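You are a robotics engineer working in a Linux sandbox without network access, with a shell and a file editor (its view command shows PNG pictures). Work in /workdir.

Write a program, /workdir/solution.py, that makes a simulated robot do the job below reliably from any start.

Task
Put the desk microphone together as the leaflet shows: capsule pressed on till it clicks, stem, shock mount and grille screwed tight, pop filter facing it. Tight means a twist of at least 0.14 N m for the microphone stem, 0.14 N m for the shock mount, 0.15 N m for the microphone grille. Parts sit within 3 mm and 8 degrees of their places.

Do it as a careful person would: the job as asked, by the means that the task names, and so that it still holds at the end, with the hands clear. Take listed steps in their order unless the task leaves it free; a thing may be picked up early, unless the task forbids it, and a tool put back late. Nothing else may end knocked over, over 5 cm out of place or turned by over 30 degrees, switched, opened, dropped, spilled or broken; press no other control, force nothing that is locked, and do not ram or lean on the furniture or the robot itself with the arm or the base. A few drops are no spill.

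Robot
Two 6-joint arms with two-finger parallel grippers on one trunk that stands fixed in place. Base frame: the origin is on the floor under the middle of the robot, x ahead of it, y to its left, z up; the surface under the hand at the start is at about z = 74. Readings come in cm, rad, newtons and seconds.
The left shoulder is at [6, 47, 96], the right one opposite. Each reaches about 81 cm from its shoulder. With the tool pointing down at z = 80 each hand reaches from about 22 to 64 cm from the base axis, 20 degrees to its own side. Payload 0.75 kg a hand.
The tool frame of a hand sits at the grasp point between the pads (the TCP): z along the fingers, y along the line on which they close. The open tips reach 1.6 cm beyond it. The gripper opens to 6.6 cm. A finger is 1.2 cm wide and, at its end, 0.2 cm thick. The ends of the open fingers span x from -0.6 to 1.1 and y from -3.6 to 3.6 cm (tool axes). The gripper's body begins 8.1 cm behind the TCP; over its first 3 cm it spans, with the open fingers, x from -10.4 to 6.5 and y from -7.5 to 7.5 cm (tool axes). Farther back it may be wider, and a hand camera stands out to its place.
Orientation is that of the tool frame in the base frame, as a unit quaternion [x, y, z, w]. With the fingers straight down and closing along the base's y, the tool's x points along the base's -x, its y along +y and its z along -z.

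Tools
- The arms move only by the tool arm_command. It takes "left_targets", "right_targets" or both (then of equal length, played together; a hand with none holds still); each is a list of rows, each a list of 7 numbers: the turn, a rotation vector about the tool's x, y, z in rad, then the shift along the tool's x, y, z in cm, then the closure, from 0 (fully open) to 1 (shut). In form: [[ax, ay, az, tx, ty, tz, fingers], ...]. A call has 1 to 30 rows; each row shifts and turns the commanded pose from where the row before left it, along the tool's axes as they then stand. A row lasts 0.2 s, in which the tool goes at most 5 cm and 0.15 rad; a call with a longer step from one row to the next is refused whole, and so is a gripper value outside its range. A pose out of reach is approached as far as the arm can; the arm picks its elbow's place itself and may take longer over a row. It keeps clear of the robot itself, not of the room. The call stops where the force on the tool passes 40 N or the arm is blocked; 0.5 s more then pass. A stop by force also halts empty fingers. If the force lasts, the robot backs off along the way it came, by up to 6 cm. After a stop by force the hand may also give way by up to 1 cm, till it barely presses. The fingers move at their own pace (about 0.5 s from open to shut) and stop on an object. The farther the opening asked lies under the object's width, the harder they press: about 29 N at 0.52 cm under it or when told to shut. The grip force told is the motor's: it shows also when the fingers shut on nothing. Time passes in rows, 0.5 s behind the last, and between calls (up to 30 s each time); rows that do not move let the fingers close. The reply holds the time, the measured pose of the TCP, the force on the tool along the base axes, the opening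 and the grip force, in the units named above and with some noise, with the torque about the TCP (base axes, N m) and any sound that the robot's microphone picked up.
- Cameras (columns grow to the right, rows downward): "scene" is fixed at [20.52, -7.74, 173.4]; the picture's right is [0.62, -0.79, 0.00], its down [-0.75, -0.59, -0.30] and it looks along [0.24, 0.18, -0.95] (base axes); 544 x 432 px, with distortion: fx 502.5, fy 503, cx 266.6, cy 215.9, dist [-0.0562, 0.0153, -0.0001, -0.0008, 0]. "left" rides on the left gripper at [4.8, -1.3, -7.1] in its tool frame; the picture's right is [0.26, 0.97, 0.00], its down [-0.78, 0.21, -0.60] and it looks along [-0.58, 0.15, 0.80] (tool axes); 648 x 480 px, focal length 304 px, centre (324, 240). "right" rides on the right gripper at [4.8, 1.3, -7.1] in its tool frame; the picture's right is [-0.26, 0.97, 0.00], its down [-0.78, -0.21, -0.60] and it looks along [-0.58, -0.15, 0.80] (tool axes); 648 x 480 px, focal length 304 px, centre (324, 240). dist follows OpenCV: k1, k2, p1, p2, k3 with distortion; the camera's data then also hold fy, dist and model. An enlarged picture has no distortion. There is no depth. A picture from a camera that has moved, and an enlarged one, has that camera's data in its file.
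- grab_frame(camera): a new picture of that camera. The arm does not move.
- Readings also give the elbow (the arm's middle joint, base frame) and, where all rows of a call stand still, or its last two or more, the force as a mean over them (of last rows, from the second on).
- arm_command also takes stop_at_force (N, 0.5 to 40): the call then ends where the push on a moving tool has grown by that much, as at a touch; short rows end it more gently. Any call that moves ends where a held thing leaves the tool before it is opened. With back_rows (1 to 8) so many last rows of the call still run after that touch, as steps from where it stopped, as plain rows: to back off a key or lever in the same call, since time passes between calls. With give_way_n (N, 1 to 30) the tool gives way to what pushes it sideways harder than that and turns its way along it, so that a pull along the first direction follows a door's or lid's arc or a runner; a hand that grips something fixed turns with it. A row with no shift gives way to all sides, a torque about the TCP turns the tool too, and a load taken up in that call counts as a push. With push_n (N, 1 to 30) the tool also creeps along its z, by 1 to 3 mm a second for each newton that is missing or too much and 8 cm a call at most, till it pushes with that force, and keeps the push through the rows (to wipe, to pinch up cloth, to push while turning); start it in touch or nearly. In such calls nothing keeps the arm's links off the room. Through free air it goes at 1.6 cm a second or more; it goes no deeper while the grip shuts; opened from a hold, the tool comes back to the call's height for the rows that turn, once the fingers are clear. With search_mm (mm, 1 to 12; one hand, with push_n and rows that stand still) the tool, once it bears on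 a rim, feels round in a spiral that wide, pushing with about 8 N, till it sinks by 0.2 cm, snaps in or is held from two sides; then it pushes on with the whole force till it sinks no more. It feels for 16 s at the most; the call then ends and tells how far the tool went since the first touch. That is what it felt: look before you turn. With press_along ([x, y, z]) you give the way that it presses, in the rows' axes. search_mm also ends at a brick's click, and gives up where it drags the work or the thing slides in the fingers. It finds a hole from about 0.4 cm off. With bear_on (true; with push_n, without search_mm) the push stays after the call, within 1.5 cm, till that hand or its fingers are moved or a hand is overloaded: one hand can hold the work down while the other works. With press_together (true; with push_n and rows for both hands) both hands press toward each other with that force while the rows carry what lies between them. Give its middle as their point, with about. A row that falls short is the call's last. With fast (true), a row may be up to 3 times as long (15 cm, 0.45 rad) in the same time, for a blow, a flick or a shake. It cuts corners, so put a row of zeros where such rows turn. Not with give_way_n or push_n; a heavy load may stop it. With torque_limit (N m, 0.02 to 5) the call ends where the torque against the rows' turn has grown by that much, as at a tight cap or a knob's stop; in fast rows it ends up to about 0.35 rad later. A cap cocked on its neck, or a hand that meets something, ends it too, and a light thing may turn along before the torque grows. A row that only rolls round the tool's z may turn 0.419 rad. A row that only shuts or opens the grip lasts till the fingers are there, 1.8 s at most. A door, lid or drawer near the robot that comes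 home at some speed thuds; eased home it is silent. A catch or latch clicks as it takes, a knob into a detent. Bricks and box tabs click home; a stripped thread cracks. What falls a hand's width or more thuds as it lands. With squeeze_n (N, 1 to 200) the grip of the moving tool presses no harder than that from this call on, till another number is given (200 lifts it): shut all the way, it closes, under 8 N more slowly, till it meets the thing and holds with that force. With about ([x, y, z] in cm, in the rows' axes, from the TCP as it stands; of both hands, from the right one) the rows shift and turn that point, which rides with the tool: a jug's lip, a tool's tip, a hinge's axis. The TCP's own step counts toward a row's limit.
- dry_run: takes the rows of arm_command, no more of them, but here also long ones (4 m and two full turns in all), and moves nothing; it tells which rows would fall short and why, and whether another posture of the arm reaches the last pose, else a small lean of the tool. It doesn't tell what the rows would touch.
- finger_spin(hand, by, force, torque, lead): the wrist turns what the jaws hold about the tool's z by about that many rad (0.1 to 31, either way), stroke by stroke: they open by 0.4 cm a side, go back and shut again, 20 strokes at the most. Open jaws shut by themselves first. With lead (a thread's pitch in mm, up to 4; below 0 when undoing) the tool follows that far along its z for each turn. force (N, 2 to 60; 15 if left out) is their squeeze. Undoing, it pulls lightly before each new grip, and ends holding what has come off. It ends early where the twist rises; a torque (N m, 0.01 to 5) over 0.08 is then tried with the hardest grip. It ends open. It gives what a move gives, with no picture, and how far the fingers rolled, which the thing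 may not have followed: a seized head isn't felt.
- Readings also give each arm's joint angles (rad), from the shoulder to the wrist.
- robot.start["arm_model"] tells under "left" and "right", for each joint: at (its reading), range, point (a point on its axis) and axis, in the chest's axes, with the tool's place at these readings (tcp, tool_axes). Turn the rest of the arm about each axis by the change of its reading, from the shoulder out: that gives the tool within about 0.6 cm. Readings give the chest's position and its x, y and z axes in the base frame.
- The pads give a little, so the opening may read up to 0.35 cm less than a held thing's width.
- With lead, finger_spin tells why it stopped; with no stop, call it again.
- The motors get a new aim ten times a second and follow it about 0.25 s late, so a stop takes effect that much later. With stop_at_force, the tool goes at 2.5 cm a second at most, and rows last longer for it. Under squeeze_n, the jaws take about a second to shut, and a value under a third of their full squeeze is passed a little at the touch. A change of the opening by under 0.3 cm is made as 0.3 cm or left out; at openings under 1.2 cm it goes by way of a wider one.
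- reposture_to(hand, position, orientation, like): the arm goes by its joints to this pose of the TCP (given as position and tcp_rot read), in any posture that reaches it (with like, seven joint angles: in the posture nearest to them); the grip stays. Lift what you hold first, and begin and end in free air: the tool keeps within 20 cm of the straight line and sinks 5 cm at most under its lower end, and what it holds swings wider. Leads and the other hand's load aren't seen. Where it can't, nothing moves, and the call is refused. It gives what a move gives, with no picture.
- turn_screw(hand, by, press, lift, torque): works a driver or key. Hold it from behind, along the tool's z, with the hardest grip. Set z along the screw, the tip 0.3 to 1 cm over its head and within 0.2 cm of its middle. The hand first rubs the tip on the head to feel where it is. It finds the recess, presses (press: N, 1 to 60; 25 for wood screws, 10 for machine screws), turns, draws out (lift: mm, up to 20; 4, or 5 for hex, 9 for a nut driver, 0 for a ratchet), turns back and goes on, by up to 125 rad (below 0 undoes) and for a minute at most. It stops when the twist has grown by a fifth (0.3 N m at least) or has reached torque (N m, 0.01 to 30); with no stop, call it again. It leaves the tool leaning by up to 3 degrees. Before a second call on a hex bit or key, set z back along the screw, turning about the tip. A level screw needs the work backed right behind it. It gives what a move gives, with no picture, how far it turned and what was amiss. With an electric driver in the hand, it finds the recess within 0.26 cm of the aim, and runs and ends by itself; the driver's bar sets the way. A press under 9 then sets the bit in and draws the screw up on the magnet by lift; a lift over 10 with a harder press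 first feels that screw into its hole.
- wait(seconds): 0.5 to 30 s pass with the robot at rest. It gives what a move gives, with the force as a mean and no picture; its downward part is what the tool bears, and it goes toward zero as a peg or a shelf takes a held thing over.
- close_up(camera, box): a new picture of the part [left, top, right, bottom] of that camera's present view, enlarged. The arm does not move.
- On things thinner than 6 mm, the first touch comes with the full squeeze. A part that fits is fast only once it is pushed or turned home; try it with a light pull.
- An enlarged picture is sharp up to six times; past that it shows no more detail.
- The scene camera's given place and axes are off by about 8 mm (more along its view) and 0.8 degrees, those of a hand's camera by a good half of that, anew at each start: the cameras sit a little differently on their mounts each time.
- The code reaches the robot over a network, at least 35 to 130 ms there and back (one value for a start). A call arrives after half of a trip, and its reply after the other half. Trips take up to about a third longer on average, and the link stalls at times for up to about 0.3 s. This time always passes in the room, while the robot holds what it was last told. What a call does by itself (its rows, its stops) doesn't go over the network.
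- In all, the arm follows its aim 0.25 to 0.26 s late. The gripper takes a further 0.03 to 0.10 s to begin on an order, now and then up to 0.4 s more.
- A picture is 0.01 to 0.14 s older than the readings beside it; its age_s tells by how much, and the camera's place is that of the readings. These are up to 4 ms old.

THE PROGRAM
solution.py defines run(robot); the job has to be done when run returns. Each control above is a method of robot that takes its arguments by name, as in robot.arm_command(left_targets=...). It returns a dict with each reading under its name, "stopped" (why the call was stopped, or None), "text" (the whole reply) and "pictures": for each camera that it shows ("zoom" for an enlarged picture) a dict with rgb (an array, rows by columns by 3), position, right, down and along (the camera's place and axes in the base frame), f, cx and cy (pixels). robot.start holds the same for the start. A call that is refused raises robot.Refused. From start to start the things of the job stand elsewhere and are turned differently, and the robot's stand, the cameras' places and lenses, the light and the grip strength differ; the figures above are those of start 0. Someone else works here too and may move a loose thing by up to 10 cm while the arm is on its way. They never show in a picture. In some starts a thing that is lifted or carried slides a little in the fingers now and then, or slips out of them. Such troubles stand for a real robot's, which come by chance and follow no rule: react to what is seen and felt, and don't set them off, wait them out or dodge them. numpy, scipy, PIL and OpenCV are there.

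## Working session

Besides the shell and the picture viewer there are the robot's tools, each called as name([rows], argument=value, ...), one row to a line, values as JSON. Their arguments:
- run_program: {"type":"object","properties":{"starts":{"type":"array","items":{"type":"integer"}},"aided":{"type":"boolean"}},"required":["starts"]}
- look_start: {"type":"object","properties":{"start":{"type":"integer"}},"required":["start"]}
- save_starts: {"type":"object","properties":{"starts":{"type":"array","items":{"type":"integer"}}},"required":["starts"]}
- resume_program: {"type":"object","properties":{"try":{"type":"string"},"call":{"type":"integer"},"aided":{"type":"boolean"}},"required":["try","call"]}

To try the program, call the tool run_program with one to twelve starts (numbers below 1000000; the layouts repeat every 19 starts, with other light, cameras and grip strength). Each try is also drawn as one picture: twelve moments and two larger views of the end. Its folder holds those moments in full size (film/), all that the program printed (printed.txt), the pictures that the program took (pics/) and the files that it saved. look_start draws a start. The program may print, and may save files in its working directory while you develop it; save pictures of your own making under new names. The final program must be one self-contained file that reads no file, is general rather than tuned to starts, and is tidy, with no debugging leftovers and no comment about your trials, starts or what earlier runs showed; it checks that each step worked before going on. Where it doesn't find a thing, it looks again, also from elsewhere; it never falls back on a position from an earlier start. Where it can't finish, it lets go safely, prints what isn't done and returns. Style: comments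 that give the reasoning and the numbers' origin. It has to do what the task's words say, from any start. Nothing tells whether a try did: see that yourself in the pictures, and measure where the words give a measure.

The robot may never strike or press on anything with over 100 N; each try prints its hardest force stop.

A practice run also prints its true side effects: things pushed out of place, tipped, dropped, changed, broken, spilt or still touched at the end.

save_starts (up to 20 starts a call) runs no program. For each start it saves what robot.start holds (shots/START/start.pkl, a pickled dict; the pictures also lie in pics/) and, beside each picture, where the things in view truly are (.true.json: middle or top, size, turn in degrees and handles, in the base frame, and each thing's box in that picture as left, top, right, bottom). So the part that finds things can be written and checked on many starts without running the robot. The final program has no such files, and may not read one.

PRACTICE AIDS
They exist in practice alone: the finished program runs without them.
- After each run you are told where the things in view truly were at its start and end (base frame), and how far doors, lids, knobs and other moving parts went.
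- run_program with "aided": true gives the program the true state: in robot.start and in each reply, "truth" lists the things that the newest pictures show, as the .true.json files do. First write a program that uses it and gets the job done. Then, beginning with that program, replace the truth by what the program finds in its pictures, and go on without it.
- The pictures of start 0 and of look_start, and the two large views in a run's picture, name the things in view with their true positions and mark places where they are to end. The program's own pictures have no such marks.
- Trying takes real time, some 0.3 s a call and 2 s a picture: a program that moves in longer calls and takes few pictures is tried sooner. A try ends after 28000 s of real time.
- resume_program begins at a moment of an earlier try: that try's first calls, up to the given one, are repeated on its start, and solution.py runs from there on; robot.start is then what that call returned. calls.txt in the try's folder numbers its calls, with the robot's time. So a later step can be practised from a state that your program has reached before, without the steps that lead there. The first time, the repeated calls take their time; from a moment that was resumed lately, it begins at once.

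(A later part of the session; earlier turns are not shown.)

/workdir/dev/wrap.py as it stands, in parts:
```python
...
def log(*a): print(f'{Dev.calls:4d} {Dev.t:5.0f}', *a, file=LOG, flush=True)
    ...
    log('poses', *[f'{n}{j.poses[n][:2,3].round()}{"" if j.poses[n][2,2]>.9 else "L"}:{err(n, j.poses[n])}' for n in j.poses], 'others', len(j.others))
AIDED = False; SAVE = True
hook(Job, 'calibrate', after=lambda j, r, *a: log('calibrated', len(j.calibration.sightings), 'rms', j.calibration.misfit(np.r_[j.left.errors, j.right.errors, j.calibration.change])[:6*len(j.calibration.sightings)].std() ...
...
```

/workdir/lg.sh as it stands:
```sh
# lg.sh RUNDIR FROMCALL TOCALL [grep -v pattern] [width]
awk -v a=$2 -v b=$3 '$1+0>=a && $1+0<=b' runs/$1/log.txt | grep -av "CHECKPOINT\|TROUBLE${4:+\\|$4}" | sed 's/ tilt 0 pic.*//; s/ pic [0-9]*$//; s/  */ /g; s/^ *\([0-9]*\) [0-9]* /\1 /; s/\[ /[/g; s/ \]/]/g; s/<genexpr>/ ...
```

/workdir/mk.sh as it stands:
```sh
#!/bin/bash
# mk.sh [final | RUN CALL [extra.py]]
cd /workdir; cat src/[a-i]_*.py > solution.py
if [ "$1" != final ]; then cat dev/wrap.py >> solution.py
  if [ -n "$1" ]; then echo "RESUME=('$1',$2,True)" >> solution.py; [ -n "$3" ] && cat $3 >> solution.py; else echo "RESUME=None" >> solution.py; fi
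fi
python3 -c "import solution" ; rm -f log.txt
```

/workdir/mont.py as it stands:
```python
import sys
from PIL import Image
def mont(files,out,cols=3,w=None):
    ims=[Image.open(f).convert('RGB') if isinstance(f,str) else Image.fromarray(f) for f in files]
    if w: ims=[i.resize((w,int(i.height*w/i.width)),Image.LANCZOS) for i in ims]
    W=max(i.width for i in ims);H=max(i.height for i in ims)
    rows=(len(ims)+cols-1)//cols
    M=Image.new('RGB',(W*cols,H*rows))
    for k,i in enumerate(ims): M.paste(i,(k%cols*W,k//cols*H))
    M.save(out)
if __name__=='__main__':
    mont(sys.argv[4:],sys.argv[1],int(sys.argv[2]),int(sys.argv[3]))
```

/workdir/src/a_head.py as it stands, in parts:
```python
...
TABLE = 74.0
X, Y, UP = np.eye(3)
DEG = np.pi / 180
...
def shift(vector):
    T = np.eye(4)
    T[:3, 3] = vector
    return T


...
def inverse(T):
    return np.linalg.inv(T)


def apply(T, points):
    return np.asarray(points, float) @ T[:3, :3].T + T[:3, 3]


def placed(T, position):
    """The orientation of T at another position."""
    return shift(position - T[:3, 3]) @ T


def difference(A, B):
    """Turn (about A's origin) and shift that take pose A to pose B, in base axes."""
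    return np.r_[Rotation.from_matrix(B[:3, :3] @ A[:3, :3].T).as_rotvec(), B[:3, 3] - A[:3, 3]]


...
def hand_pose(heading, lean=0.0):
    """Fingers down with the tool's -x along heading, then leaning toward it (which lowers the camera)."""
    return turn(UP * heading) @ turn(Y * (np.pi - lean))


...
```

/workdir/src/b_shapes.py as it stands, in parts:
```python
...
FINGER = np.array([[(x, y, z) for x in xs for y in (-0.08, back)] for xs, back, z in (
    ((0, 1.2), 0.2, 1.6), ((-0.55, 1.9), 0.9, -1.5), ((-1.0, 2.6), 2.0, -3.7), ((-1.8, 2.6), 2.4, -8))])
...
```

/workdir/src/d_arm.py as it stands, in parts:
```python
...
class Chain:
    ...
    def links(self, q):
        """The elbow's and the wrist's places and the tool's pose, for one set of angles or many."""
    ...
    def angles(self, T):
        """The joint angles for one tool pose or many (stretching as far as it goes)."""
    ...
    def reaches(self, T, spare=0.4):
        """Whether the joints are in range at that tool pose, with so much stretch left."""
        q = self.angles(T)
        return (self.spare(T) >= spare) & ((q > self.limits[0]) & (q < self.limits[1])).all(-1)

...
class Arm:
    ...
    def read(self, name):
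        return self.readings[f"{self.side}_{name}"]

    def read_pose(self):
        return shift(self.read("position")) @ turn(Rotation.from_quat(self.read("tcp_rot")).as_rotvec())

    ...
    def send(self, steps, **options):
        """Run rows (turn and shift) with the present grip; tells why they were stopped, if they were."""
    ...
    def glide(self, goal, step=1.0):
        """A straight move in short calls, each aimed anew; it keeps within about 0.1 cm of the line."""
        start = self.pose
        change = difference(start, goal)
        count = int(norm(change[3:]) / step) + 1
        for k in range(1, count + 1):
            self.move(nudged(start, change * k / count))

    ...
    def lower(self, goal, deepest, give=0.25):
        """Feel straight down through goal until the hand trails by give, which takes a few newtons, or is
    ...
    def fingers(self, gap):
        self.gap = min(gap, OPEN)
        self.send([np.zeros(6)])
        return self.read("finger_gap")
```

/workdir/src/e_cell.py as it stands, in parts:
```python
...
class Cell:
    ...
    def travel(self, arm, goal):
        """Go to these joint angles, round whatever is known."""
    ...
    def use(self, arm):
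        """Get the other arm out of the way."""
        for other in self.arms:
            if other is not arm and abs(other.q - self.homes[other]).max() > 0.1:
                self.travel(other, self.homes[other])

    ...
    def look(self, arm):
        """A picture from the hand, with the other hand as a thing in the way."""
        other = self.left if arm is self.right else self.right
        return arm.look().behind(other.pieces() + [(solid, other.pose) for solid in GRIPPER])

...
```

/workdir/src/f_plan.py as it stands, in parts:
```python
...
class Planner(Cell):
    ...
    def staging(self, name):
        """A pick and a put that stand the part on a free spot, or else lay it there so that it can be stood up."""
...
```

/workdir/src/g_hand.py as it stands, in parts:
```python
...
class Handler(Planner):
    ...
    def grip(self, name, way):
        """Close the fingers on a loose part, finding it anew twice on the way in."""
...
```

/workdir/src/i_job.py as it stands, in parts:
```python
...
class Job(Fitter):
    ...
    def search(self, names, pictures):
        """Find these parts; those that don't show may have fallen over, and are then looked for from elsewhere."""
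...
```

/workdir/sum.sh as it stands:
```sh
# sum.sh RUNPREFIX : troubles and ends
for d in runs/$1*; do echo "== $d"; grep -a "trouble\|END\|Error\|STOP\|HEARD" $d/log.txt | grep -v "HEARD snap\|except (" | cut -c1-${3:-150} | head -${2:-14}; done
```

```bash
cd /workdir; grep -a "calibrated" runs/058*/log.txt | cut -c1-170;  grep -a "GRIP" runs/058_start8/log.txt | sed -n '3p;8p;16p'; sh lg.sh 058_start5 280 330 "poses"; sh lg.sh 058_start5 455 720 "poses\|sight\|measL" 140 | head -60; cd runs/058_start8/fits; python3 ../../../mont.py ../../../tmp/m.png 5 300 0088_find_stem.jpg 0092_find_stem.jpg 0139_find_stem.jpg ../../058_start5/fits/0645_insp_stem.jpg ../../058_start5/fits/0645_inspL_stem.jpg
```

```text
runs/058_start10/log.txt:  55   127 calibrated 20 rms 0.47 [ 0.5  0.1 -0.2 -1.9 -0.2  2.9] [-0.3 -0.6  0.6  0.   0.1 -2.3] [ 0.29 -0.21  0.  ]
runs/058_start4/log.txt:  56   133 calibrated 20 rms 0.45 [-0.1 -0.   0.2  0.7 -0.6 -2.4] [-0.4 -0.   0.   0.5 -0.3 -0.2] [ 0.34 -0.04  0.  ]
runs/058_start5/log.txt:  55   126 calibrated 20 rms 0.46 [ 0.8 -0.1 -0.1 -2.3 -0.7  2.1] [-0.   0.2 -0.2 -1.1 -0.2 -0.4] [ 0.53 -0.34  0.  ]
runs/058_start7/log.txt:  61   163 calibrated 20 rms 0.54 [-0.3 -0.1  0.1 -0.7 -3.7  3.5] [-1.7 -0.4  0.3  2.1 -0.2 -0.8] [ 0.86 -0.68  0.  ]
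runs/058_start8/log.txt:  57   132 calibrated 20 rms 0.42 [-0.3  0.3 -0.5  0.3 -1.1  4.8] [ 0.4 -0.3  0.4 -2.  -1.6 -3. ] [ 0.66 -0.27  0.  ]
runs/058_start9/log.txt:  58   143 calibrated 20 rms 0.51 [ 0.1 -0.1  0.4  0.4 -1.6 -0.8] [ 1.   0.2 -0.4 -2.8 -1.  -3.9] [ 0.47 -0.01  0.  ]
 182   355 GRIP stem l lean-40 c8.1 at[33.4 23.2 75.3] q[-1.2  0.5  2.3  1.3  0.7  0.6]
 448   749 GRIP stem l lean-40 c8.0 at[33.7 22.8 75.4] q[-1.2  0.5  2.3  1.3  0.7  0.5]
 874  1376 GRIP stem l lean-40 c7.9 at[33.7 22.9 75.5] q[-1.2  0.5  2.3  1.3  0.7  0.5]
285 find stem q0.73 d [-0. -0. -0.1] [0.1 -0.14 -0.11] err [0.31 -0.07 0.01] tilt 97
286 GRIP base l lean40 c1.7 at[57.7 2.2 74.] q[-0.8 1.1 0.9 0.3 0.5 -0.5]
289 find base q0.80 d [-0.2 0.1 -0.3] [-0.08 0.06 -0.02] err [0.46 -0.28 -0.02]
293 find base q0.25 d [-0.1 -0.3 1.3] [0.4 0.19 0.54] err [3.15 -6.39 0.52]
293 !! trouble: the base is not where it was expected
293 let go left None None F [-3.0, 3.4, 0.9]
323 site [35. -12. 74.15]
323 GRIP capsule l lean0 c1.5 at[44. 9.9 74.1] q[-0.8 0.9 1.2 0. 1.1 0.]
328 find capsule q0.69 d [0. 0.1 0.] [0.07 -0.01 -0.04] err [0.28 -0.12 0.05]
456 tap [0. 0.] at [-0.05 0.04 -0.55] F [-1.7, 3.4, 1.8]
460 lowered 0.0 of 1.0 F [-6.9, 14.5, 8.3]
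460 let go left stem [34.34 -12.45 76.45] F [-6.9, 14.5, 8.3]
466 insp stem q0.71 d [-0. -0.3 -0.] [-0.06 0.09 0.18] err [0.32 -0.2 -0.18]
466 inspL stem q0.74 d [-1.8 -2.1 -0.] [-0.08 0.14 0.32] err [0.23 -0.08 -0.05]
473 insp stem q0.76 d [0.2 0.9 0.] [0.07 -0. 0.28] err [0.53 -0.24 0.22]
473 inspL stem q0.81 d [-0.1 2.1 0.] [0.08 -0.02 0.44] err [0.59 -0.24 0.37]
478 insp stem q0.78 d [0.4 0.7 -0.] [0.06 -0.02 0.24] err [0.54 -0.27 0.21]
478 inspL stem q0.82 d [0.4 2.3 -0.] [0.06 -0.04 0.32] err [0.6 -0.29 0.29]
482 close stem [0.14 0.05 -0.55]
485 lowered -0.02 of 0.6 F [-3.7, -3.6, 16.9]
487 stroke False end -0.01 roll 2.20 gap 2.42 [34.32 -12.49 78.42] F [-3.2, -1.3, 10.8] []
494 insp stem q0.83 d [0.3 0.8 0.] [0.05 -0.02 0.14] err [0.56 -0.24 0.18]
494 inspL stem q0.83 d [0.6 2.2 -0.] [0.06 -0.03 0.24] err [0.63 -0.26 0.28]
498 close stem [0.19 -0.07 -0.61]
501 lowered -0.03 of 0.6 F [-3.6, -3.4, 16.2]
503 stroke False end 0.06 roll 2.19 gap 2.6 [34.31 -12.49 78.21] F [-3.5, -1.3, 12.2] []
510 insp stem q0.75 d [0. 0.4 -0.] [0.14 -0.06 0.12] err [0.62 -0.27 0.16]
510 inspL stem q0.77 d [0.6 2.1 0.] [0.07 -0.04 0.14] err [0.61 -0.27 0.17]
514 close stem [0.2 -0.15 -0.51]
517 lowered -0.02 of 0.6 F [-2.0, -1.2, 11.8]
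519 stroke False end 0.02 roll 2.20 gap 2.42 [34.3 -12.44 78.28] F [-1.8, 1.5, 9.6] []
526 insp stem q0.81 d [0.5 0.4 0.] [0.18 -0.06 0.06] err [0.59 -0.31 0.23]
526 inspL stem q0.80 d [0.8 2.3 -0.] [0.06 -0.03 0.06] err [0.55 -0.3 0.22]
530 close stem [-0.07 -0.19 -0.48]
531 !! trouble: the fingers have missed the stem
531 let go right None None F [4.2, 3.2, 0.2]
562 insp stem q0.71 d [-0. -0.1 -0.] [-0.04 -0.01 -0.12] err [0.32 -0.22 -0.18]
562 inspL stem q0.84 d [2.2 -1.9 -0.] [-0.22 -0.06 0.2] err [0.08 -0.36 0.14]
566 insp stem q0.83 d [0.1 1. 0.] [0.09 -0.04 0.11] err [0.52 -0.22 0.23]
566 inspL stem q0.79 d [0.2 2.2 -0.] [0.08 -0.04 0.21] err [0.55 -0.22 0.33]
570 insp stem q0.84 d [0.2 1.1 0.] [0.06 -0.03 0.01] err [0.53 -0.21 0.13]
570 inspL stem q0.84 d [0.5 2.1 -0.] [0.06 -0.03 0.07] err [0.57 -0.22 0.19]
574 close stem [0.37 -0.09 -0.49]
577 lowered -0.01 of 0.6 F [-3.5, -4.7, 16.2]
579 stroke False end 0.07 roll 2.20 gap 2.62 [34.04 -13. 78.21] F [-5.1, -3.3, 15.2] []
586 insp stem q0.85 d [0.2 0.5 -0.] [0.16 -0.04 -0.01] err [0.58 -0.31 0.21]
586 inspL stem q0.84 d [0.3 0.6 -0.] [0.17 -0.04 0.01] err [0.59 -0.31 0.24]
590 close stem [0.25 0.02 -0.49]
593 lowered -0.02 of 0.6 F [-4.4, -4.8, 10.6]
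595 stroke False end 0.05 roll 2.20 gap 2.42 [33.98 -12.77 78.17] F [-3.7, -2.2, 6.3] []
602 insp stem q0.81 d [0.2 0.5 -0.] [0.15 -0.05 -0.11] err [0.6 -0.26 0.23]
602 inspL stem q0.81 d [0.6 2.4 0.] [0.04 -0.02 -0.12] err [0.56 -0.24 0.22]
606 close stem [0.21 0.09 -0.21]
609 lowered -0.01 of 0.6 F [-3.8, -4.7, 15.3]
615 stroke True end 0.46 roll 0.93 gap 2.44 [33.89 -12.83 78.22] F [0.2, -1.5, 2.9] [0.08, 0.27, 0.41, 0.46]
615 let go right None None F [0.2, -1.5, 2.9]
622 GRIP mount r lean0 c0.0 at[44.1 -28.9 74.] q[0.4 0.6 1.8 0. 0.8 -0.1]
625 find mount q0.74 d [0. -0.2 -0.] [0.03 0.01 0.04] err [0.19 -0.38 -0.]
630 find mount q0.76 d [-0.1 0.1 -0.] [-0.01 -0.01 -0.01] err [0.19 -0.39 -0.01]
635 gap 5.52
640 meas mount q0.84 d [0. 0. -0.] [0.03 -0.01 0.04] err [0.16 -0.45 -0.03]
640 INSERT mount r lean0 c0.0 at[34.4 -12.5 80.] q[0.9 0.5 1.6 -0. 1. 0.1]
645 meas mount q0.84 d [-0.1 0.2 -0.] [-0.01 -0.01 0.01] err [0.3 -0.41 0.07] tilt 1
645 insp stem q0.00 d [0. 0. 0.] [0. 0. 0.] err [0.23 -0.32 0.11]
645 inspL stem q0.00 d [0. 0. 0.] [0. 0. 0.] err [0.23 -0.32 0.11]
645 !! trouble: the stem is not on its seat
645 PUT r lean0 c1.4 at[44. -26. 74.] q[0.5 0.6 1.7 0. 0.8 -0.]
647 meas mount q0.85 d [0.1 -0. -0.] [0.01 0.01 -0.01] err [0.12 -0.43 -0.03] tilt 1
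654 let go right mount [44.19 -25.86 73.97] F [-0.9, -1.1, 8.5]
```

View /workdir/tmp/m.png

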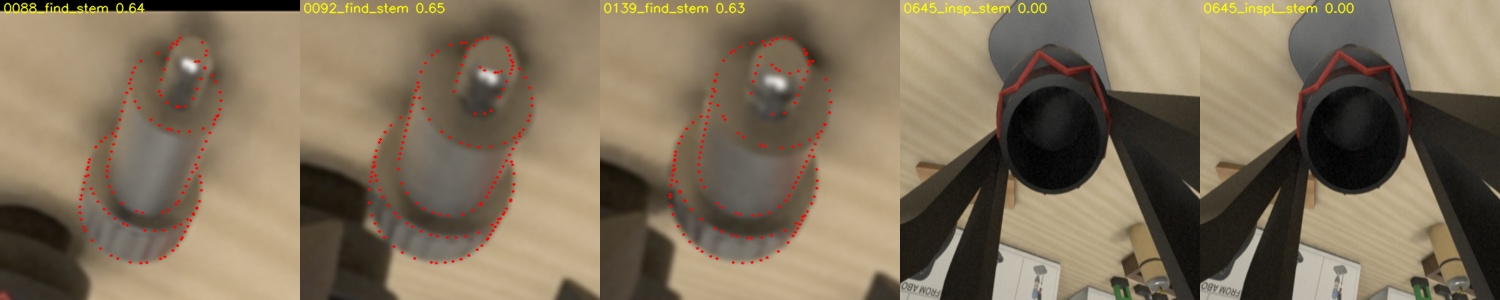

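```bash
cd /workdir; cat > tmp/x.py <<'E'
def resumed(job):
    pick, put = job.staging('stem'); arm = pick.arm
    log('grasp', apply(inverse(pick.grasp.tool), UP * 2.6), pick.grasp.cost)
    def close_on(arm, name, width):
        T = arm.pose; F = FINGER[0]
        log('tips z', apply(T, np.r_[F, F * [1, -1, 1]])[:, 2] - TABLE, 'axis', apply(job.poses['stem'], UP * 2.6), 'in tool', apply(inverse(T), apply(job.poses['stem'], UP * 2.6)), 'F', arm.read('force'))
        arm.look()
        h = arm.lower(T, 1.2); log('table at', h, arm.read('force'))
        arm.look()
        arm.glide(shift(1.5 * UP) @ T); arm.glide(T); log('back', (arm.pose - T)[:3, 3])
        for g in (2.6, 2.0, 1.4, 0):
            log(g, arm.fingers(g), arm.read('gripper_force'), arm.read('force'), (arm.pose - T)[:3, 3]); arm.look()
    job.close_on = close_on
    job.grip('stem', pick)
E
./mk.sh 058_start8 83 tmp/x.py; grep -ah "   close " runs/058*/log.txt | sed 's/[][]//g' | awk '{n[$4]++; x[$4]+=$5; xx[$4]+=$5*$5; y[$4]+=$6; yy[$4]+=$6*$6; if(!($4 in m)||$5<m[$4])m[$4]=$5} END{for(k in n) print k,n[k],x[k]/n[k],sqrt(xx[k]/n[k]-(x[k]/n[k])^2),m[k],sqrt(yy[k]/n[k])}'; grep -ah "GRIP stem" -A4 runs/058_start{4,5,7,9,10}/log.txt runs/057*/log.txt | grep -a "GRIP stem\|gap" | cut -c1-110 | paste - - | grep -v " 74\.[0-9 ]*\] q" | head -20
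```

```text
body 4 1.1925 0.0303109 1.15 0.0460977
grille 20 0.244 0.0507346 0.17 0.101316
mount 24 0.270833 0.0623777 0.15 0.103702
stem 31 0.242258 0.101305 -0.07 0.123236
 113   233 GRIP stem r lean-39 c11.6 at[ 40.5 -22.8  75.6] q[0.2 0.6 2.2 1.5 0.7 0.2]	 125   249    gap 1.8
 217   356 GRIP stem l lean-20 c5.8 at[65.7 21.2 75.7] q[-0.5  1.1  0.8  0.2  1.   2.5]	 229   382    gap 2.35
 250   408 GRIP stem l lean-0 c2.5 at[30.9 30.2 75.4] q[-0.6  0.4  2.3  0.   0.5  0.7]	 262   432    gap 2.44
 358   568 GRIP stem l lean-40 c6.5 at[31.  20.8 75.5] q[-0.9  1.   1.2  0.1  1.6  0.1]	 370   583    gap 1.78
 419   647 GRIP stem l lean30 c2.0 at[32.  21.9 73.8] q[-1.   0.6  1.9  0.6  1.  -2.4]	 431   663    gap 1.78
  85   202 GRIP stem l lean0 c4.7 at[52.2 12.4 75.6] q[-0.7  1.1  0.7 -0.   1.3  1.2]	 100   265    gap 1.76
 121   289 GRIP stem l lean-40 c8.4 at[32.  15.2 75.3] q[-1.1  1.   1.1  0.4  1.6  0.5]	 134   303    gap 1.78
 178   366 GRIP stem r lean20 c0.5 at[29.1 10.  73.9] q[ 1.2  0.9  1.1  0.1  0.8 -0.2]	 190   379    gap 1.78
 115   251 GRIP stem r lean50 c7.6 at[43.4  1.1 75.6] q[ 0.7  0.9  1.5  1.3  0.7 -2. ]	 128   268    gap 1.78
 147   282 GRIP stem l lean0 c1.7 at[46.5 28.2 75.6] q[-0.5  0.7  1.6 -0.   0.8  0.7]	 159   309    gap 2.6
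 181   328 GRIP stem l lean50 c7.5 at[46.6 30.2 75.5] q[-0.7  1.1  1.1  0.6  1.7 -2.5]	 193   346    gap 1.76
 111   213 GRIP stem l lean0 c1.7 at[42.8  9.9 75.6] q[-0.8  0.9  1.2 -0.   1.1  0.5]	 125   245    gap 2.42
 146   266 GRIP stem l lean50 c7.3 at[39.1 18.1 75.5] q[-1.   1.   1.1  0.6  1.6 -2.5]	 158   283    gap 1.78
  76   172 GRIP stem l lean0 c2.3 at[48.2 15.4 75.7] q[-0.6  0.8  1.3  0.   1.  -2.1]	  90   228    gap 2.6
 111   253 GRIP stem l lean50 c7.1 at[30.  15.1 75.6] q[-1.2  1.   1.2  0.5  1.7 -2.6]	 124   270    gap 1.78
 108   227 GRIP stem l lean10 c2.2 at[49.3  9.  75.7] q[-0.8  1.   1.   0.1  1.  -0.8]	 123   260    gap 2.58
 145   285 GRIP stem l lean50 c7.4 at[39.9  8.4 75.5] q[-1.2  1.1  1.   0.8  1.5 -2.2]	 158   304    gap 1.78
 158   320 GRIP stem r lean27 c1.8 at[49.9 -1.9 75.2] q[ 0.8  0.9  1.2  0.   0.6 -0. ]	 198   382 GRIP stem r lean27 c1.7 at[50.  -1.9 75.2] q[ 0.8  0.9  1.2  0.   0.6 -0. ]
 234   446 GRIP stem r lean26 c1.8 at[49.9 -1.9 75.2] q[ 0.8  0.9  1.2  0.   0.6 -0. ]	 270   510 GRIP stem r lean26 c1.9 at[49.9 -1.9 75.1] q[ 0.8  0.9  1.2  0.   0.6 -0. ]
 306   575 GRIP stem r lean27 c1.6 at[49.9 -1.9 75.2] q[ 0.8  0.9  1.2  0.   0.6 -0. ]	 346   642 GRIP stem r lean27 c1.7 at[50.  -1.9 75.2] q[ 0.8  0.9  1.2  0.   0.6 -0. ]
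```

resume_program(try="058_start8", call=83, aided=true)

```text
start 8: the program ran to its end; ended at 196 s after 0 calls; force stops 0; side effects: none; picture: runs/059_start8/film.png
truly, at the start (base frame, cm): microphone base middle [59.7, 5.0, 75.6], turned 93.0 degrees; microphone body middle [65.4, -10.7, 78.6], turned 140.0 degrees; foam windshield middle [36.9, 10.3, 76.8], turned 161.0 degrees; pop filter post middle [55.0, -9.5, 81.0], turned -102.0 degrees; pop filter middle [53.2, -17.9, 80.2], turned -102.0 degrees; microphone stem middle [30.6, 22.2, 75.2], turned -166.0 degrees; shock mount middle [38.8, 21.4, 76.2], turned -73.0 degrees; microphone capsule middle [48.0, 20.4, 74.9], turned 83.0 degrees; microphone grille middle [59.9, 20.8, 76.2], turned -119.0 degrees; wooden grip middle [48.0, -56.0, 77.7], turned -90.0 degrees; red sign letter middle [42.5, 36.0, 77.6], turned -98.0 degrees; pink sign letter middle [43.0, 45.5, 77.6], turned -75.0 degrees
truly, at the end (base frame, cm): microphone base middle [59.7, 5.0, 75.6], turned 93.0 degrees; microphone body middle [65.4, -10.7, 78.6], turned 140.0 degrees; foam windshield middle [36.9, 10.3, 76.8], turned 161.0 degrees; pop filter post middle [55.0, -9.5, 81.0], turned -102.0 degrees; pop filter middle [53.2, -17.9, 80.2], turned -102.0 degrees; microphone stem middle [30.6, 22.2, 75.2], turned -166.0 degrees; shock mount middle [38.8, 21.4, 76.2], turned -73.0 degrees; microphone capsule middle [48.0, 20.4, 74.9], turned 83.0 degrees; microphone grille middle [59.9, 20.8, 76.2], turned -119.0 degrees; peg board middle [53.9, -14.4, 75.2], turned -102.0 degrees; purple sign letter middle [42.5, 55.0, 77.6], turned -102.0 degrees; orange sign letter middle [43.0,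 64.5, 77.6], turned 80.0 degrees; pink sign letter middle [43.0, 45.5, 77.6], turned -75.0 degrees; red sign letter middle [42.5, 36.0, 77.6], turned -98.0 degrees; microphone leaflet middle [79.9, 4.9, 87.3], turned -90.0 degrees; sign rail middle [53.0, 55.0, 75.5], turned -90.0 degrees
```

```bash
cd /workdir; tail -n 8 runs/059_start8/log.txt | cut -c1-200
```

```text
    hook(Job, 'grip', before=lambda j, n, w: (checkpoint(j, 'grip ' + n), log('GRIP', n, desc(w))), after=lambda j, r, n, w: log('   gap', w.arm.read('finger_gap')))
                                              ~~~~~~~~~~^^^^^^^^^^^^^^^^
  File "solution.py", line 1980, in checkpoint
    P(open(f'state_{Dev.calls}.pkl', 'wb')).dump(job); job.robot = job.left.robot = job.right.robot = r; job.calibration.fingers = F
    ~~~~~~~~~~~~~~~~~~~~~~~~~~~~~~~~~~~~~~~~~~~~^^^^^
AttributeError: Can't get local object 'resumed.<locals>.close_on'

  83     0 END ['base'] cpu 1 real 100 mem 160
```

```bash
cd /workdir; sed -i 's/^def resumed(job):$/SAVE=False\ndef resumed(job):/' tmp/x.py; ./mk.sh 058_start8 83 tmp/x.py; sed -i 's/^AIDED = False; SAVE = True/AIDED = False; SAVE = False/' dev/wrap.py
```

```text
(no output)
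```

resume_program(try="058_start8", call=83, aided=true)

```text
start 8: the program ran to its end; ended at 228 s after 29 calls; force stops 0; side effects: none; picture: runs/060_start8/film.png
truly, at the start (base frame, cm): microphone base middle [59.7, 5.0, 75.6], turned 93.0 degrees; microphone body middle [65.4, -10.7, 78.6], turned 140.0 degrees; foam windshield middle [36.9, 10.3, 76.8], turned 161.0 degrees; pop filter post middle [55.0, -9.5, 81.0], turned -102.0 degrees; pop filter middle [53.2, -17.9, 80.2], turned -102.0 degrees; microphone stem middle [30.6, 22.2, 75.2], turned -166.0 degrees; shock mount middle [38.8, 21.4, 76.2], turned -73.0 degrees; microphone capsule middle [48.0, 20.4, 74.9], turned 83.0 degrees; microphone grille middle [59.9, 20.8, 76.2], turned -119.0 degrees; wooden grip middle [48.0, -56.0, 77.7], turned -90.0 degrees; red sign letter middle [42.5, 36.0, 77.6], turned -98.0 degrees; pink sign letter middle [43.0, 45.5, 77.6], turned -75.0 degrees
truly, at the end (base frame, cm): microphone base middle [59.7, 5.0, 75.6], turned 93.0 degrees; microphone body middle [65.4, -10.7, 78.6], turned 140.0 degrees; foam windshield middle [36.9, 10.3, 76.8], turned 161.0 degrees; pop filter post middle [55.0, -9.5, 81.0], turned -102.0 degrees; pop filter middle [53.2, -17.9, 80.2], turned -102.0 degrees; microphone stem middle [30.5, 22.6, 75.1], turned 125.0 degrees; shock mount middle [38.8, 21.4, 76.2], turned -73.0 degrees; microphone capsule middle [48.0, 20.4, 74.9], turned 83.0 degrees; microphone grille middle [59.9, 20.8, 76.2], turned -119.0 degrees; red sign letter middle [42.5, 36.0, 77.6], turned -98.0 degrees; pink sign letter middle [43.0, 45.5, 77.6], turned -75.0 degrees; wooden grip middle [48.0, -56.0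, 77.7], turned -90.0 degrees; purple sign letter middle [42.5, 55.0, 77.6], turned -102.0 degrees; green sign letter middle [63.5, 40.0, 77.6], turned 105.0 degrees; sign rail middle [53.0, 55.0, 75.5], turned -90.0 degrees; orange sign letter middle [43.0, 64.5, 77.6], turned 80.0 degrees
```

```bash
cd /workdir; cat runs/060_start8/log.txt | cut -c1-200; cd runs/060_start8/pics; python3 ../../../mont.py ../../../tmp/m.png 3 480 $(ls *_left.png | tail -n 6)
```

```text
  83     0 grasp [0.5  0.   1.05] 2.25
  83     0 GRIP stem l lean50 c8.3 at[33.5 22.4 75.6] q[-1.2  0.6  2.3  1.4  0.9 -2.8]
  88   211    find stem q0.67 d [-0.   0.1 -0.3] [-0.19  0.13 -0.18] err [ 0.53 -0.13 -0.14] tilt 100 pic 1
  93   215    find stem q0.68 d [-0.   0.1  0.6] [-0.15 -0.03  0.03] err [ 0.38 -0.19 -0.1 ] tilt 100 pic 2
  97   219 tips z [2.58 2.58 1.66 1.66 2.58 2.58 1.66 1.66] axis [30.69 21.95 75.05] in tool [ 1.19 -0.38  2.56] F [-1.3, 1.4, 1.9]
  99   220 table at 0.0725348992801571 [0.4, -1.4, -1.8]
 104   223 back [-0.22  0.08  0.18]
 105   224 2.6 2.59 0.1 [-0.8, 1.2, 1.1] [-0.18  0.06  0.1 ]
 107   225 2.0 1.99 0.1 [-0.2, 0.7, 0.5] [-0.19  0.06  0.09]
 109   226 1.4 1.39 0.0 [-0.5, -0.5, -0.4] [-0.2   0.02  0.06]
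 111   228 0 0.0 23.1 [-0.5, 0.7, 1.0] [-0.19 -0.04  0.08]
 112   228    gap 0.0
 112   228 END ['base'] cpu 2 real 25 mem 180
```

View /workdir/tmp/m.png

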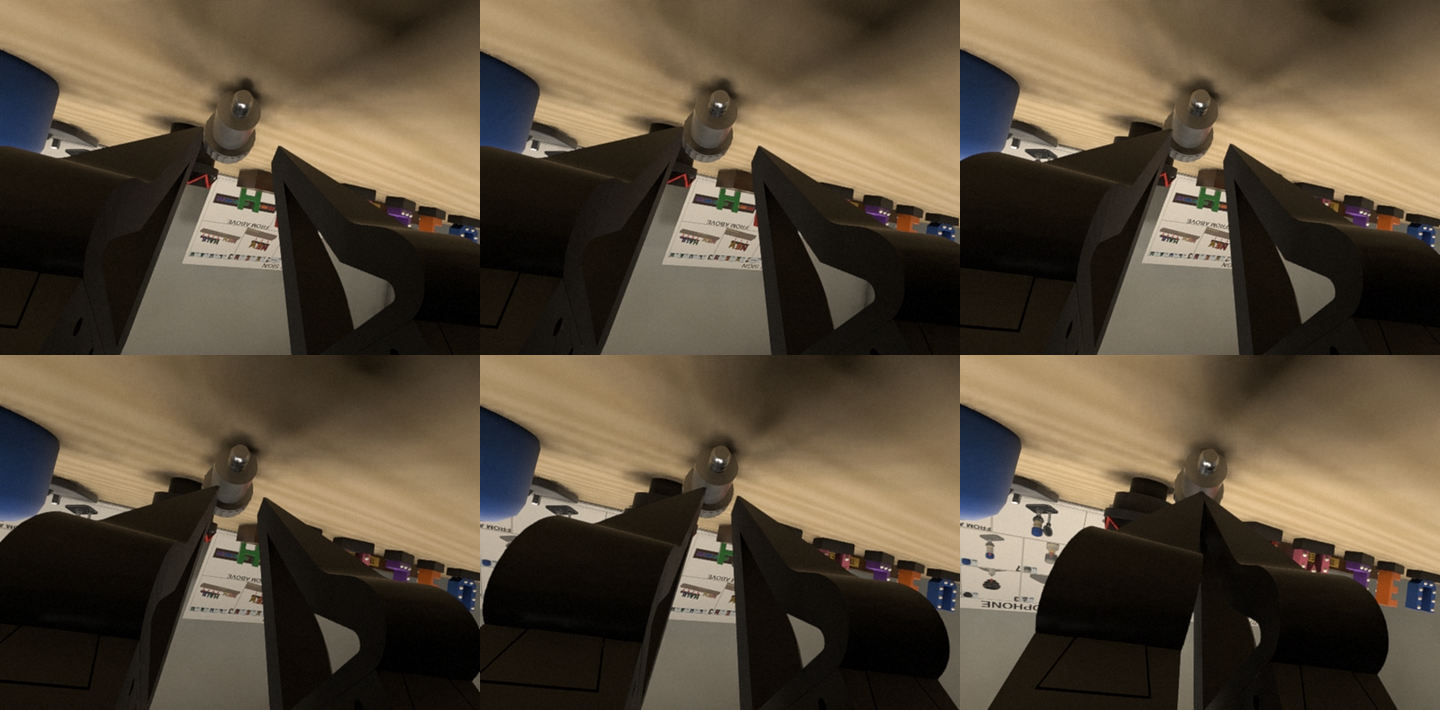

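```bash
cd /workdir; cat > tmp/x.py <<'E'
def resumed(job):
    pick, put = job.staging('stem'); arm = pick.arm
    def close_on(arm, name, width):
        T = arm.pose
        log(arm.readings['text'], arm.q, arm.chain.limits, arm.chain.links(arm.q)[:2], job.robot.start['arm_model']['left']['range'])
        step = [0, 0, 0, *map(float, -UP @ T[:3, :3] * .7), .5]
        r = job.robot.dry_run(left_targets=[step] * 3); log({k: v for k, v in r.items() if k != 'pictures'})
        arm.send([step[:6]] * 3); log(arm.readings['text'])
    job.close_on = close_on
    job.grip('stem', pick)
E
./mk.sh 058_start8 83 tmp/x.py
```

```text
(no output)
```

resume_program(try="058_start8", call=83)

```text
start 8: the program ran to its end; ended at 220 s after 16 calls; force stops 0; side effects: none; picture: runs/061_start8/film.png
truly, at the start (base frame, cm): microphone base middle [59.7, 5.0, 75.6], turned 93.0 degrees; microphone body middle [65.4, -10.7, 78.6], turned 140.0 degrees; foam windshield middle [36.9, 10.3, 76.8], turned 161.0 degrees; pop filter post middle [55.0, -9.5, 81.0], turned -102.0 degrees; pop filter middle [53.2, -17.9, 80.2], turned -102.0 degrees; microphone stem middle [30.6, 22.2, 75.2], turned -166.0 degrees; shock mount middle [38.8, 21.4, 76.2], turned -73.0 degrees; microphone capsule middle [48.0, 20.4, 74.9], turned 83.0 degrees; microphone grille middle [59.9, 20.8, 76.2], turned -119.0 degrees; wooden grip middle [48.0, -56.0, 77.7], turned -90.0 degrees; red sign letter middle [42.5, 36.0, 77.6], turned -98.0 degrees; pink sign letter middle [43.0, 45.5, 77.6], turned -75.0 degrees
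truly, at the end (base frame, cm): microphone base middle [59.7, 5.0, 75.6], turned 93.0 degrees; microphone body middle [65.4, -10.7, 78.6], turned 140.0 degrees; foam windshield middle [36.9, 10.3, 76.8], turned 161.0 degrees; pop filter post middle [55.0, -9.5, 81.0], turned -102.0 degrees; pop filter middle [53.2, -17.9, 80.2], turned -102.0 degrees; microphone stem middle [30.6, 22.2, 75.2], turned -166.0 degrees; shock mount middle [38.8, 21.4, 76.2], turned -73.0 degrees; microphone capsule middle [48.0, 20.4, 74.9], turned 83.0 degrees; microphone grille middle [59.9, 20.8, 76.2], turned -119.0 degrees; red sign letter middle [42.5, 36.0, 77.6], turned -98.0 degrees; pink sign letter middle [43.0, 45.5, 77.6], turned -75.0 degrees; wooden grip middle [48.0, -56.0, 77.7], turned -90.0 degrees; purple sign letter middle [42.5, 55.0, 77.6], turned -102.0 degrees; green sign letter middle [63.5, 40.0, 77.6], turned 105.0 degrees; sign rail middle [53.0, 55.0, 75.5], turned -90.0 degrees; peg board middle [53.9, -14.4, 75.2], turned -102.0 degrees
```

```bash
cd /workdir; cat runs/061_start8/log.txt | cut -c1-900
```

```text
  83     0 GRIP stem l lean50 c8.3 at[33.5 22.4 75.6] q[-1.2  0.6  2.3  1.4  0.9 -2.8]
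  88   211    find stem q0.65 d [-0.   0.2 -0.5] [-0.21  0.09 -0.11] err None tilt None pic 1
  93   215    find stem q0.65 d [-0.   0.2  0.1] [-0.04  0.02 -0.04] err None tilt None pic 2
  97   219 time: 218.6
left_position: [29.75, 22.5, 77.83]
left_tcp_rot: [-0.14, 0.893, 0.039, 0.425]
left_force: [-0.3, 2.0, 2.1]
left_wrist_torque: [0.03, -0.05, 0.09]
left_finger_gap: 3.41
left_gripper_force: 0.0
left_joint angles: [1.269, 0.524, 0.0, 2.299, -1.368, 0.904, 2.794]
left_elbow: [12.0, 27.81, 118.99]
left hand out of reach, approached as far as the arm can: row 1 (row 1: the arm would meet the robot's body; short by 0.3 cm and 0.0 rad)
right_position: [27.39, -46.36, 103.97]
right_tcp_rot: [0.035, 0.999, 0.017, -0.012]
right_force: [0.7, -0.3, 0.8]
right_wrist_torque: [0.02, -0.02, 0.02]
right_finger_gap: 6.6
right_gripper_force: 0.1
right_joint angles: [-0.003, -0.464, 0.0, 2.087, 0.035, 1.543, 0.065]
right_elbow: [-2.12, -47.0, 125.5]
left joints allow a turn about the tool's z of: [1.571, -0.175]
the left wrist leant on something, up to 12 N
chest position: [-0.0, 0.0, 96.0]
chest axes: [[1.0, 0.0, 0.0], [0.0, 1.0, 0.0], [0.0, 0.0, 1.0]] [-1.27  0.53  2.29  1.37  0.89 -2.71] [[-2.85 -1.77  0.23 -2.85  0.25 -2.85]
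 [ 2.85  1.17  2.91  2.85  2.    2.85]] (array([ 11.91,  27.61, 118.91]), array([14.7 , 18.46, 90.47])) [[-3.05433, 3.05433], [-1.81514, 1.22173], [0.0, 0.0], [0.03491, 3.10669], [-3.05433, 3.05433], [-1.8326, 2.19911], [-3.05433, 3.05433]]
  98   219 {'stopped': None, 'text': "left hand would fall short: row 1, 2, 3 (row 1: the arm would meet the robot's body; short by 0.7 cm and 0.0 rad; another posture of the arm reaches the last pose)", 'left hand would fall short': "row 1, 2, 3 (row 1: the arm would meet the robot's body; short by 0.7 cm and 0.0 rad; another posture of the arm reaches the last pose)"}
  99   220 time: 219.5
left_position: [29.76, 22.49, 77.83]
left_tcp_rot: [-0.14, 0.893, 0.039, 0.425]
left_force: [-2.1, 1.4, 2.4]
left_wrist_torque: [0.08, -0.06, 0.06]
left_finger_gap: 3.41
left_gripper_force: 0.0
left_joint angles: [1.269, 0.524, 0.0, 2.299, -1.368, 0.904, 2.794]
left_elbow: [12.0, 27.81, 118.99]
left hand out of reach, approached as far as the arm can: row 1 (row 1: the arm would meet the robot's body; short by 0.7 cm and 0.0 rad)
right_position: [27.38, -46.37, 103.97]
right_tcp_rot: [0.035, 0.999, 0.017, -0.012]
right_force: [0.8, 0.5, 0.4]
right_wrist_torque: [0.03, -0.03, -0.01]
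right_finger_gap: 6.6
right_gripper_force: 0.1
right_joint angles: [-0.003, -0.464, 0.0, 2.087, 0.035, 1.543, 0.065]
right_elbow: [-2.12, -47.0, 125.5]
left joints allow a turn about the tool's z of: [1.571, -0.175]
the left wrist leant on something, up to 8 N
chest position: [-0.0, 0.0, 96.0]
chest axes: [[1.0, 0.0, 0.0], [0.0, 1.0, 0.0], [0.0, 0.0, 1.0]]
  99   220    gap 3.41
  99   220 END ['base'] cpu 2 real 20 mem 180
```

```bash
cd /workdir; cat > tmp/x.py <<'E'
import re
def resumed(job):
    arm = job.left; out = []
    def row(A, B):
        c = difference(A, B); return [*map(float, (c.reshape(2, 3) @ A[:3, :3]).ravel()), 0]
    job.use(None)
    for lean in (0, 70):
      for z in (82, 90, 98, 108, 118):
        o = []
        for y in (-10, 0, 8, 14, 20, 26, 33):
            R = hand_pose(0, lean * DEG); W = lambda x: placed(R, np.array([x, y, z]) + arm.chain.lengths[2] * R[:3, 2])
            P = [arm.read_pose(), W(36)] + [W(x) for x in range(29, 1, -1)]
            t = job.robot.dry_run(left_targets=[row(a, b) for a, b in zip(P, P[1:])])['text']
            m = re.search(r"\(row (\d+): ([^;]*)", t)
            o.append(f"y{y}:" + (f"{31 - int(m[1])}{m[2][-9:]}" if m else '-'))
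        log(lean, z, *o)
    for y in (15, 0):
        T = placed(hand_pose(-140 * DEG, 80 * DEG), np.array([38, y + 8, 100])); job.travel(arm, arm.chain.angles(T)) if arm.chain.reaches(T) else log('no'); arm.look()
E
./mk.sh 058_start8 83 tmp/x.py
```

```text
(no output)
```

resume_program(try="058_start8", call=83)

```text
start 8: the program ran to its end; ended at 218 s after 75 calls; force stops 0; side effects: none; picture: runs/062_start8/film.png
truly, at the start (base frame, cm): microphone base middle [59.7, 5.0, 75.6], turned 93.0 degrees; microphone body middle [65.4, -10.7, 78.6], turned 140.0 degrees; foam windshield middle [36.9, 10.3, 76.8], turned 161.0 degrees; pop filter post middle [55.0, -9.5, 81.0], turned -102.0 degrees; pop filter middle [53.2, -17.9, 80.2], turned -102.0 degrees; microphone stem middle [30.6, 22.2, 75.2], turned -166.0 degrees; shock mount middle [38.8, 21.4, 76.2], turned -73.0 degrees; microphone capsule middle [48.0, 20.4, 74.9], turned 83.0 degrees; microphone grille middle [59.9, 20.8, 76.2], turned -119.0 degrees; wooden grip middle [48.0, -56.0, 77.7], turned -90.0 degrees; red sign letter middle [42.5, 36.0, 77.6], turned -98.0 degrees; pink sign letter middle [43.0, 45.5, 77.6], turned -75.0 degrees
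truly, at the end (base frame, cm): microphone base middle [59.7, 5.0, 75.6], turned 93.0 degrees; microphone body middle [65.4, -10.7, 78.6], turned 140.0 degrees; foam windshield middle [36.9, 10.3, 76.8], turned 161.0 degrees; pop filter middle [53.2, -17.9, 80.2], turned -102.0 degrees; shock mount middle [38.8, 21.4, 76.2], turned -73.0 degrees; microphone capsule middle [48.0, 20.4, 74.9], turned 83.0 degrees; microphone grille middle [59.9, 20.8, 76.2], turned -119.0 degrees; wooden grip middle [48.0, -56.0, 77.7], turned -90.0 degrees; red sign letter middle [42.5, 36.0, 77.6], turned -98.0 degrees; peg board middle [53.9, -14.4, 75.2], turned -102.0 degrees
```

```bash
cd /workdir; cat runs/062_start8/log.txt | cut -c1-300; cd runs/062_start8/pics; python3 ../../../mont.py ../../../tmp/m.png 3 480 $(ls *_left.png | tail -n 2) ../../../start0/pics/000_scene.png
```

```text
  91   202 0 82 y-10:30shoulder) y0:30shoulder) y8:20ot's body y14:20ot's body y20:20ot's body y26:21s posture y33:28s posture
  98   202 0 90 y-10:30shoulder) y0:23ot's body y8:24ot's body y14:24ot's body y20:24ot's body y26:24ot's body y33:24ot's body
 105   202 0 98 y-10:30shoulder) y0:20ot's body y8:20ot's body y14:20ot's body y20:20ot's body y26:20ot's body y33:20ot's body
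 112   202 0 108 y-10:30stretched y0:- y8:- y14:- y20:- y26:- y33:10ot's body
 119   202 0 118 y-10:30stretched y0:- y8:- y14:- y20:- y26:- y33:-
 126   202 70 82 y-10:30shoulder) y0:30shoulder) y8:20ot's body y14:19ot's body y20:19ot's body y26:24shoulder) y33:29shoulder)
 133   202 70 90 y-10:30shoulder) y0:9ot's body y8:9ot's body y14:9ot's body y20:9ot's body y26:9ot's body y33:21shoulder)
 140   202 70 98 y-10:30shoulder) y0:- y8:- y14:- y20:- y26:- y33:-
 147   202 70 108 y-10:30stretched y0:- y8:- y14:- y20:- y26:- y33:-
 154   202 70 118 y-10:30stretched y0:- y8:- y14:- y20:- y26:- y33:-
 154   202 no
 158   218 END ['base'] cpu 1 real 34 mem 177
```

View /workdir/tmp/m.png

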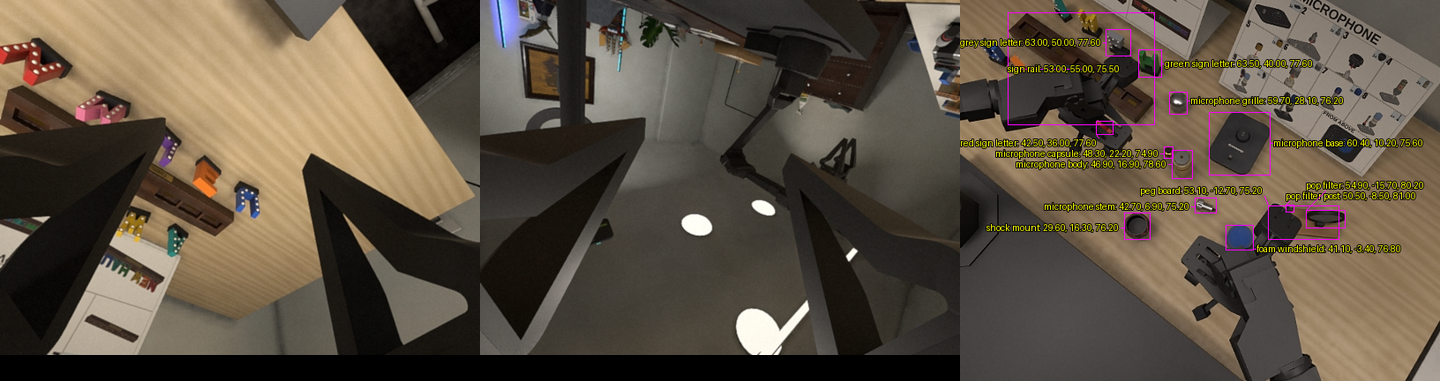

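```bash
cd /workdir; cat > tmp/x.py <<'E'
import re
def resumed(job):
    def row(A, B):
        c = difference(A, B); return [*map(float, (c.reshape(2, 3) @ A[:3, :3]).ravel()), 0]
    job.use(None)
    def probe(arm, R, pts):
        P = [arm.read_pose()] + [placed(R, np.array(p, float)) for p in pts]
        t = job.robot.dry_run(**{arm.side + '_targets': [row(a, b) for a, b in zip(P, P[1:])]})['text']
        m = re.search(r"\(row (\d+): ([^;]*)", t)
        return (np.round(pts[int(m[1]) - 1], 2), m[2][-12:]) if m else '-'
    for arm, y in ((job.left, 15), (job.right, -15), (job.right, -28)):
        log('top', probe(arm, hand_pose(0), [(10, y, 100)] + [(10, y, z) for z in np.arange(88, 78, -.35)]))
        for z in (76, 78, 80, 82): log('front', probe(arm, hand_pose(0), [(30, y, z)] + [(x, y, z) for x in np.arange(26, 12, -.5)]))
        for z in (76,): log('front180', probe(arm, hand_pose(np.sign(y) * 100 * DEG), [(32, y, z)] + [(x, y, z) for x in np.arange(30, 16, -.5)]))
E
./mk.sh 058_start8 83 tmp/x.py
```

```text
(no output)
```

resume_program(try="058_start8", call=83)

```text
start 8: the program ran to its end; ended at 204 s after 19 calls; force stops 0; side effects: none; picture: runs/063_start8/film.png
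truly, at the start (base frame, cm): microphone base middle [59.7, 5.0, 75.6], turned 93.0 degrees; microphone body middle [65.4, -10.7, 78.6], turned 140.0 degrees; foam windshield middle [36.9, 10.3, 76.8], turned 161.0 degrees; pop filter post middle [55.0, -9.5, 81.0], turned -102.0 degrees; pop filter middle [53.2, -17.9, 80.2], turned -102.0 degrees; microphone stem middle [30.6, 22.2, 75.2], turned -166.0 degrees; shock mount middle [38.8, 21.4, 76.2], turned -73.0 degrees; microphone capsule middle [48.0, 20.4, 74.9], turned 83.0 degrees; microphone grille middle [59.9, 20.8, 76.2], turned -119.0 degrees; wooden grip middle [48.0, -56.0, 77.7], turned -90.0 degrees; red sign letter middle [42.5, 36.0, 77.6], turned -98.0 degrees; pink sign letter middle [43.0, 45.5, 77.6], turned -75.0 degrees
truly, at the end (base frame, cm): microphone base middle [59.7, 5.0, 75.6], turned 93.0 degrees; microphone body middle [65.4, -10.7, 78.6], turned 140.0 degrees; foam windshield middle [36.9, 10.3, 76.8], turned 161.0 degrees; pop filter post middle [55.0, -9.5, 81.0], turned -102.0 degrees; pop filter middle [53.2, -17.9, 80.2], turned -102.0 degrees; microphone stem middle [30.6, 22.2, 75.2], turned -166.0 degrees; shock mount middle [38.8, 21.4, 76.2], turned -73.0 degrees; microphone capsule middle [48.0, 20.4, 74.9], turned 83.0 degrees; microphone grille middle [59.9, 20.8, 76.2], turned -119.0 degrees; purple sign letter middle [42.5, 55.0, 77.6], turned -102.0 degrees; orange sign letter middle [43.0, 64.5, 77.6], turned 80.0 degrees; pink sign letter middle [43.0, 45.5, 77.6], turned -75.0 degrees; wooden grip middle [48.0, -56.0, 77.7], turned -90.0 degrees; blue sign letter middle [42.5, 74.0, 77.6], turned -80.0 degrees; red sign letter middle [42.5, 36.0, 77.6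], turned -98.0 degrees; sign rail middle [53.0, 55.0, 75.5], turned -90.0 degrees
```

```bash
cd /workdir; cat runs/063_start8/log.txt | cut -c1-300; sh sum.sh 058_start9; sh sum.sh 058_start10; grep -a -B4 -A1 "trouble" runs/058_start9/log.txt | cut -c1-160
```

```text
  85   202 top (array([10.  , 15.  , 84.85]), "robot's body")
  86   202 front (array([23., 15., 76.]), "robot's body")
  87   202 front (array([20., 15., 78.]), "robot's body")
  88   202 front (array([19., 15., 80.]), "robot's body")
  89   202 front (array([18.5, 15. , 82. ]), "robot's body")
  90   202 front180 (array([25., 15., 76.]), "robot's body")
  91   202 top (array([ 10.  , -15.  ,  84.85]), "robot's body")
  92   202 front (array([ 23., -15.,  76.]), "robot's body")
  93   202 front (array([ 20., -15.,  78.]), "robot's body")
  94   202 front (array([ 19., -15.,  80.]), "robot's body")
  95   202 front (array([ 18.5, -15. ,  82. ]), "robot's body")
  96   202 front180 (array([ 24.5, -15. ,  76. ]), "robot's body")
  97   202 top (array([ 10.  , -28.  ,  84.85]), "robot's body")
  98   202 front (array([ 23., -28.,  76.]), "robot's body")
  99   202 front (array([ 20., -28.,  78.]), "robot's body")
 100   202 front (array([ 19., -28.,  80.]), "robot's body")
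 101   202 front (array([ 18.5, -28. ,  82. ]), "robot's body")
 102   202 front180 (array([ 25., -28.,  76.]), "robot's body")
 102   202 END ['base'] cpu 0 real 16 mem 131
== runs/058_start9
 868  1286    STOP stopped in row 1 (right hand): the held thing left the tool; the commanded pose is now the measured one
 908  1327 !! trouble: the microphone is not where it was
1086  1550 END ['base', 'stem', 'mount', 'body', 'capsule', 'grille', 'foam', 'post', 'filter'] cpu 241 real 1575 mem 498
== runs/058_start10
 773  1136 !! trouble: the grille is not where it was expected
1004  1469    STOP stopped in row 1 (right hand): the held thing left the tool; the commanded pose is now the measured one
1188  1698 END ['base', 'stem', 'mount', 'body', 'capsule', 'grille', 'foam', 'post', 'filter'] cpu 260 real 1755 mem 494
 883  1304    inspL grille q0.96 d [ 1.   1.1 -0. ] [-0.08 -0.04  0.07] err [ 0.43 -0.15  0.14] tilt 0 pic 118
 901  1322    lowered -1.12 of 1.1 F [0.3, -0.1, 2.9]
 902  1323    let go right foam [39.03 -9.8  92.43] F [-1.1, -1.2, -0.5]
 908  1327    sight built q0.00 d [0. 0. 0.] [0. 0. 0.] err [0.47 0.03 0.  ] tilt 0 pic 119
 908  1327 !! trouble: the microphone is not where it was
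 908  1327 TROUBLE
```

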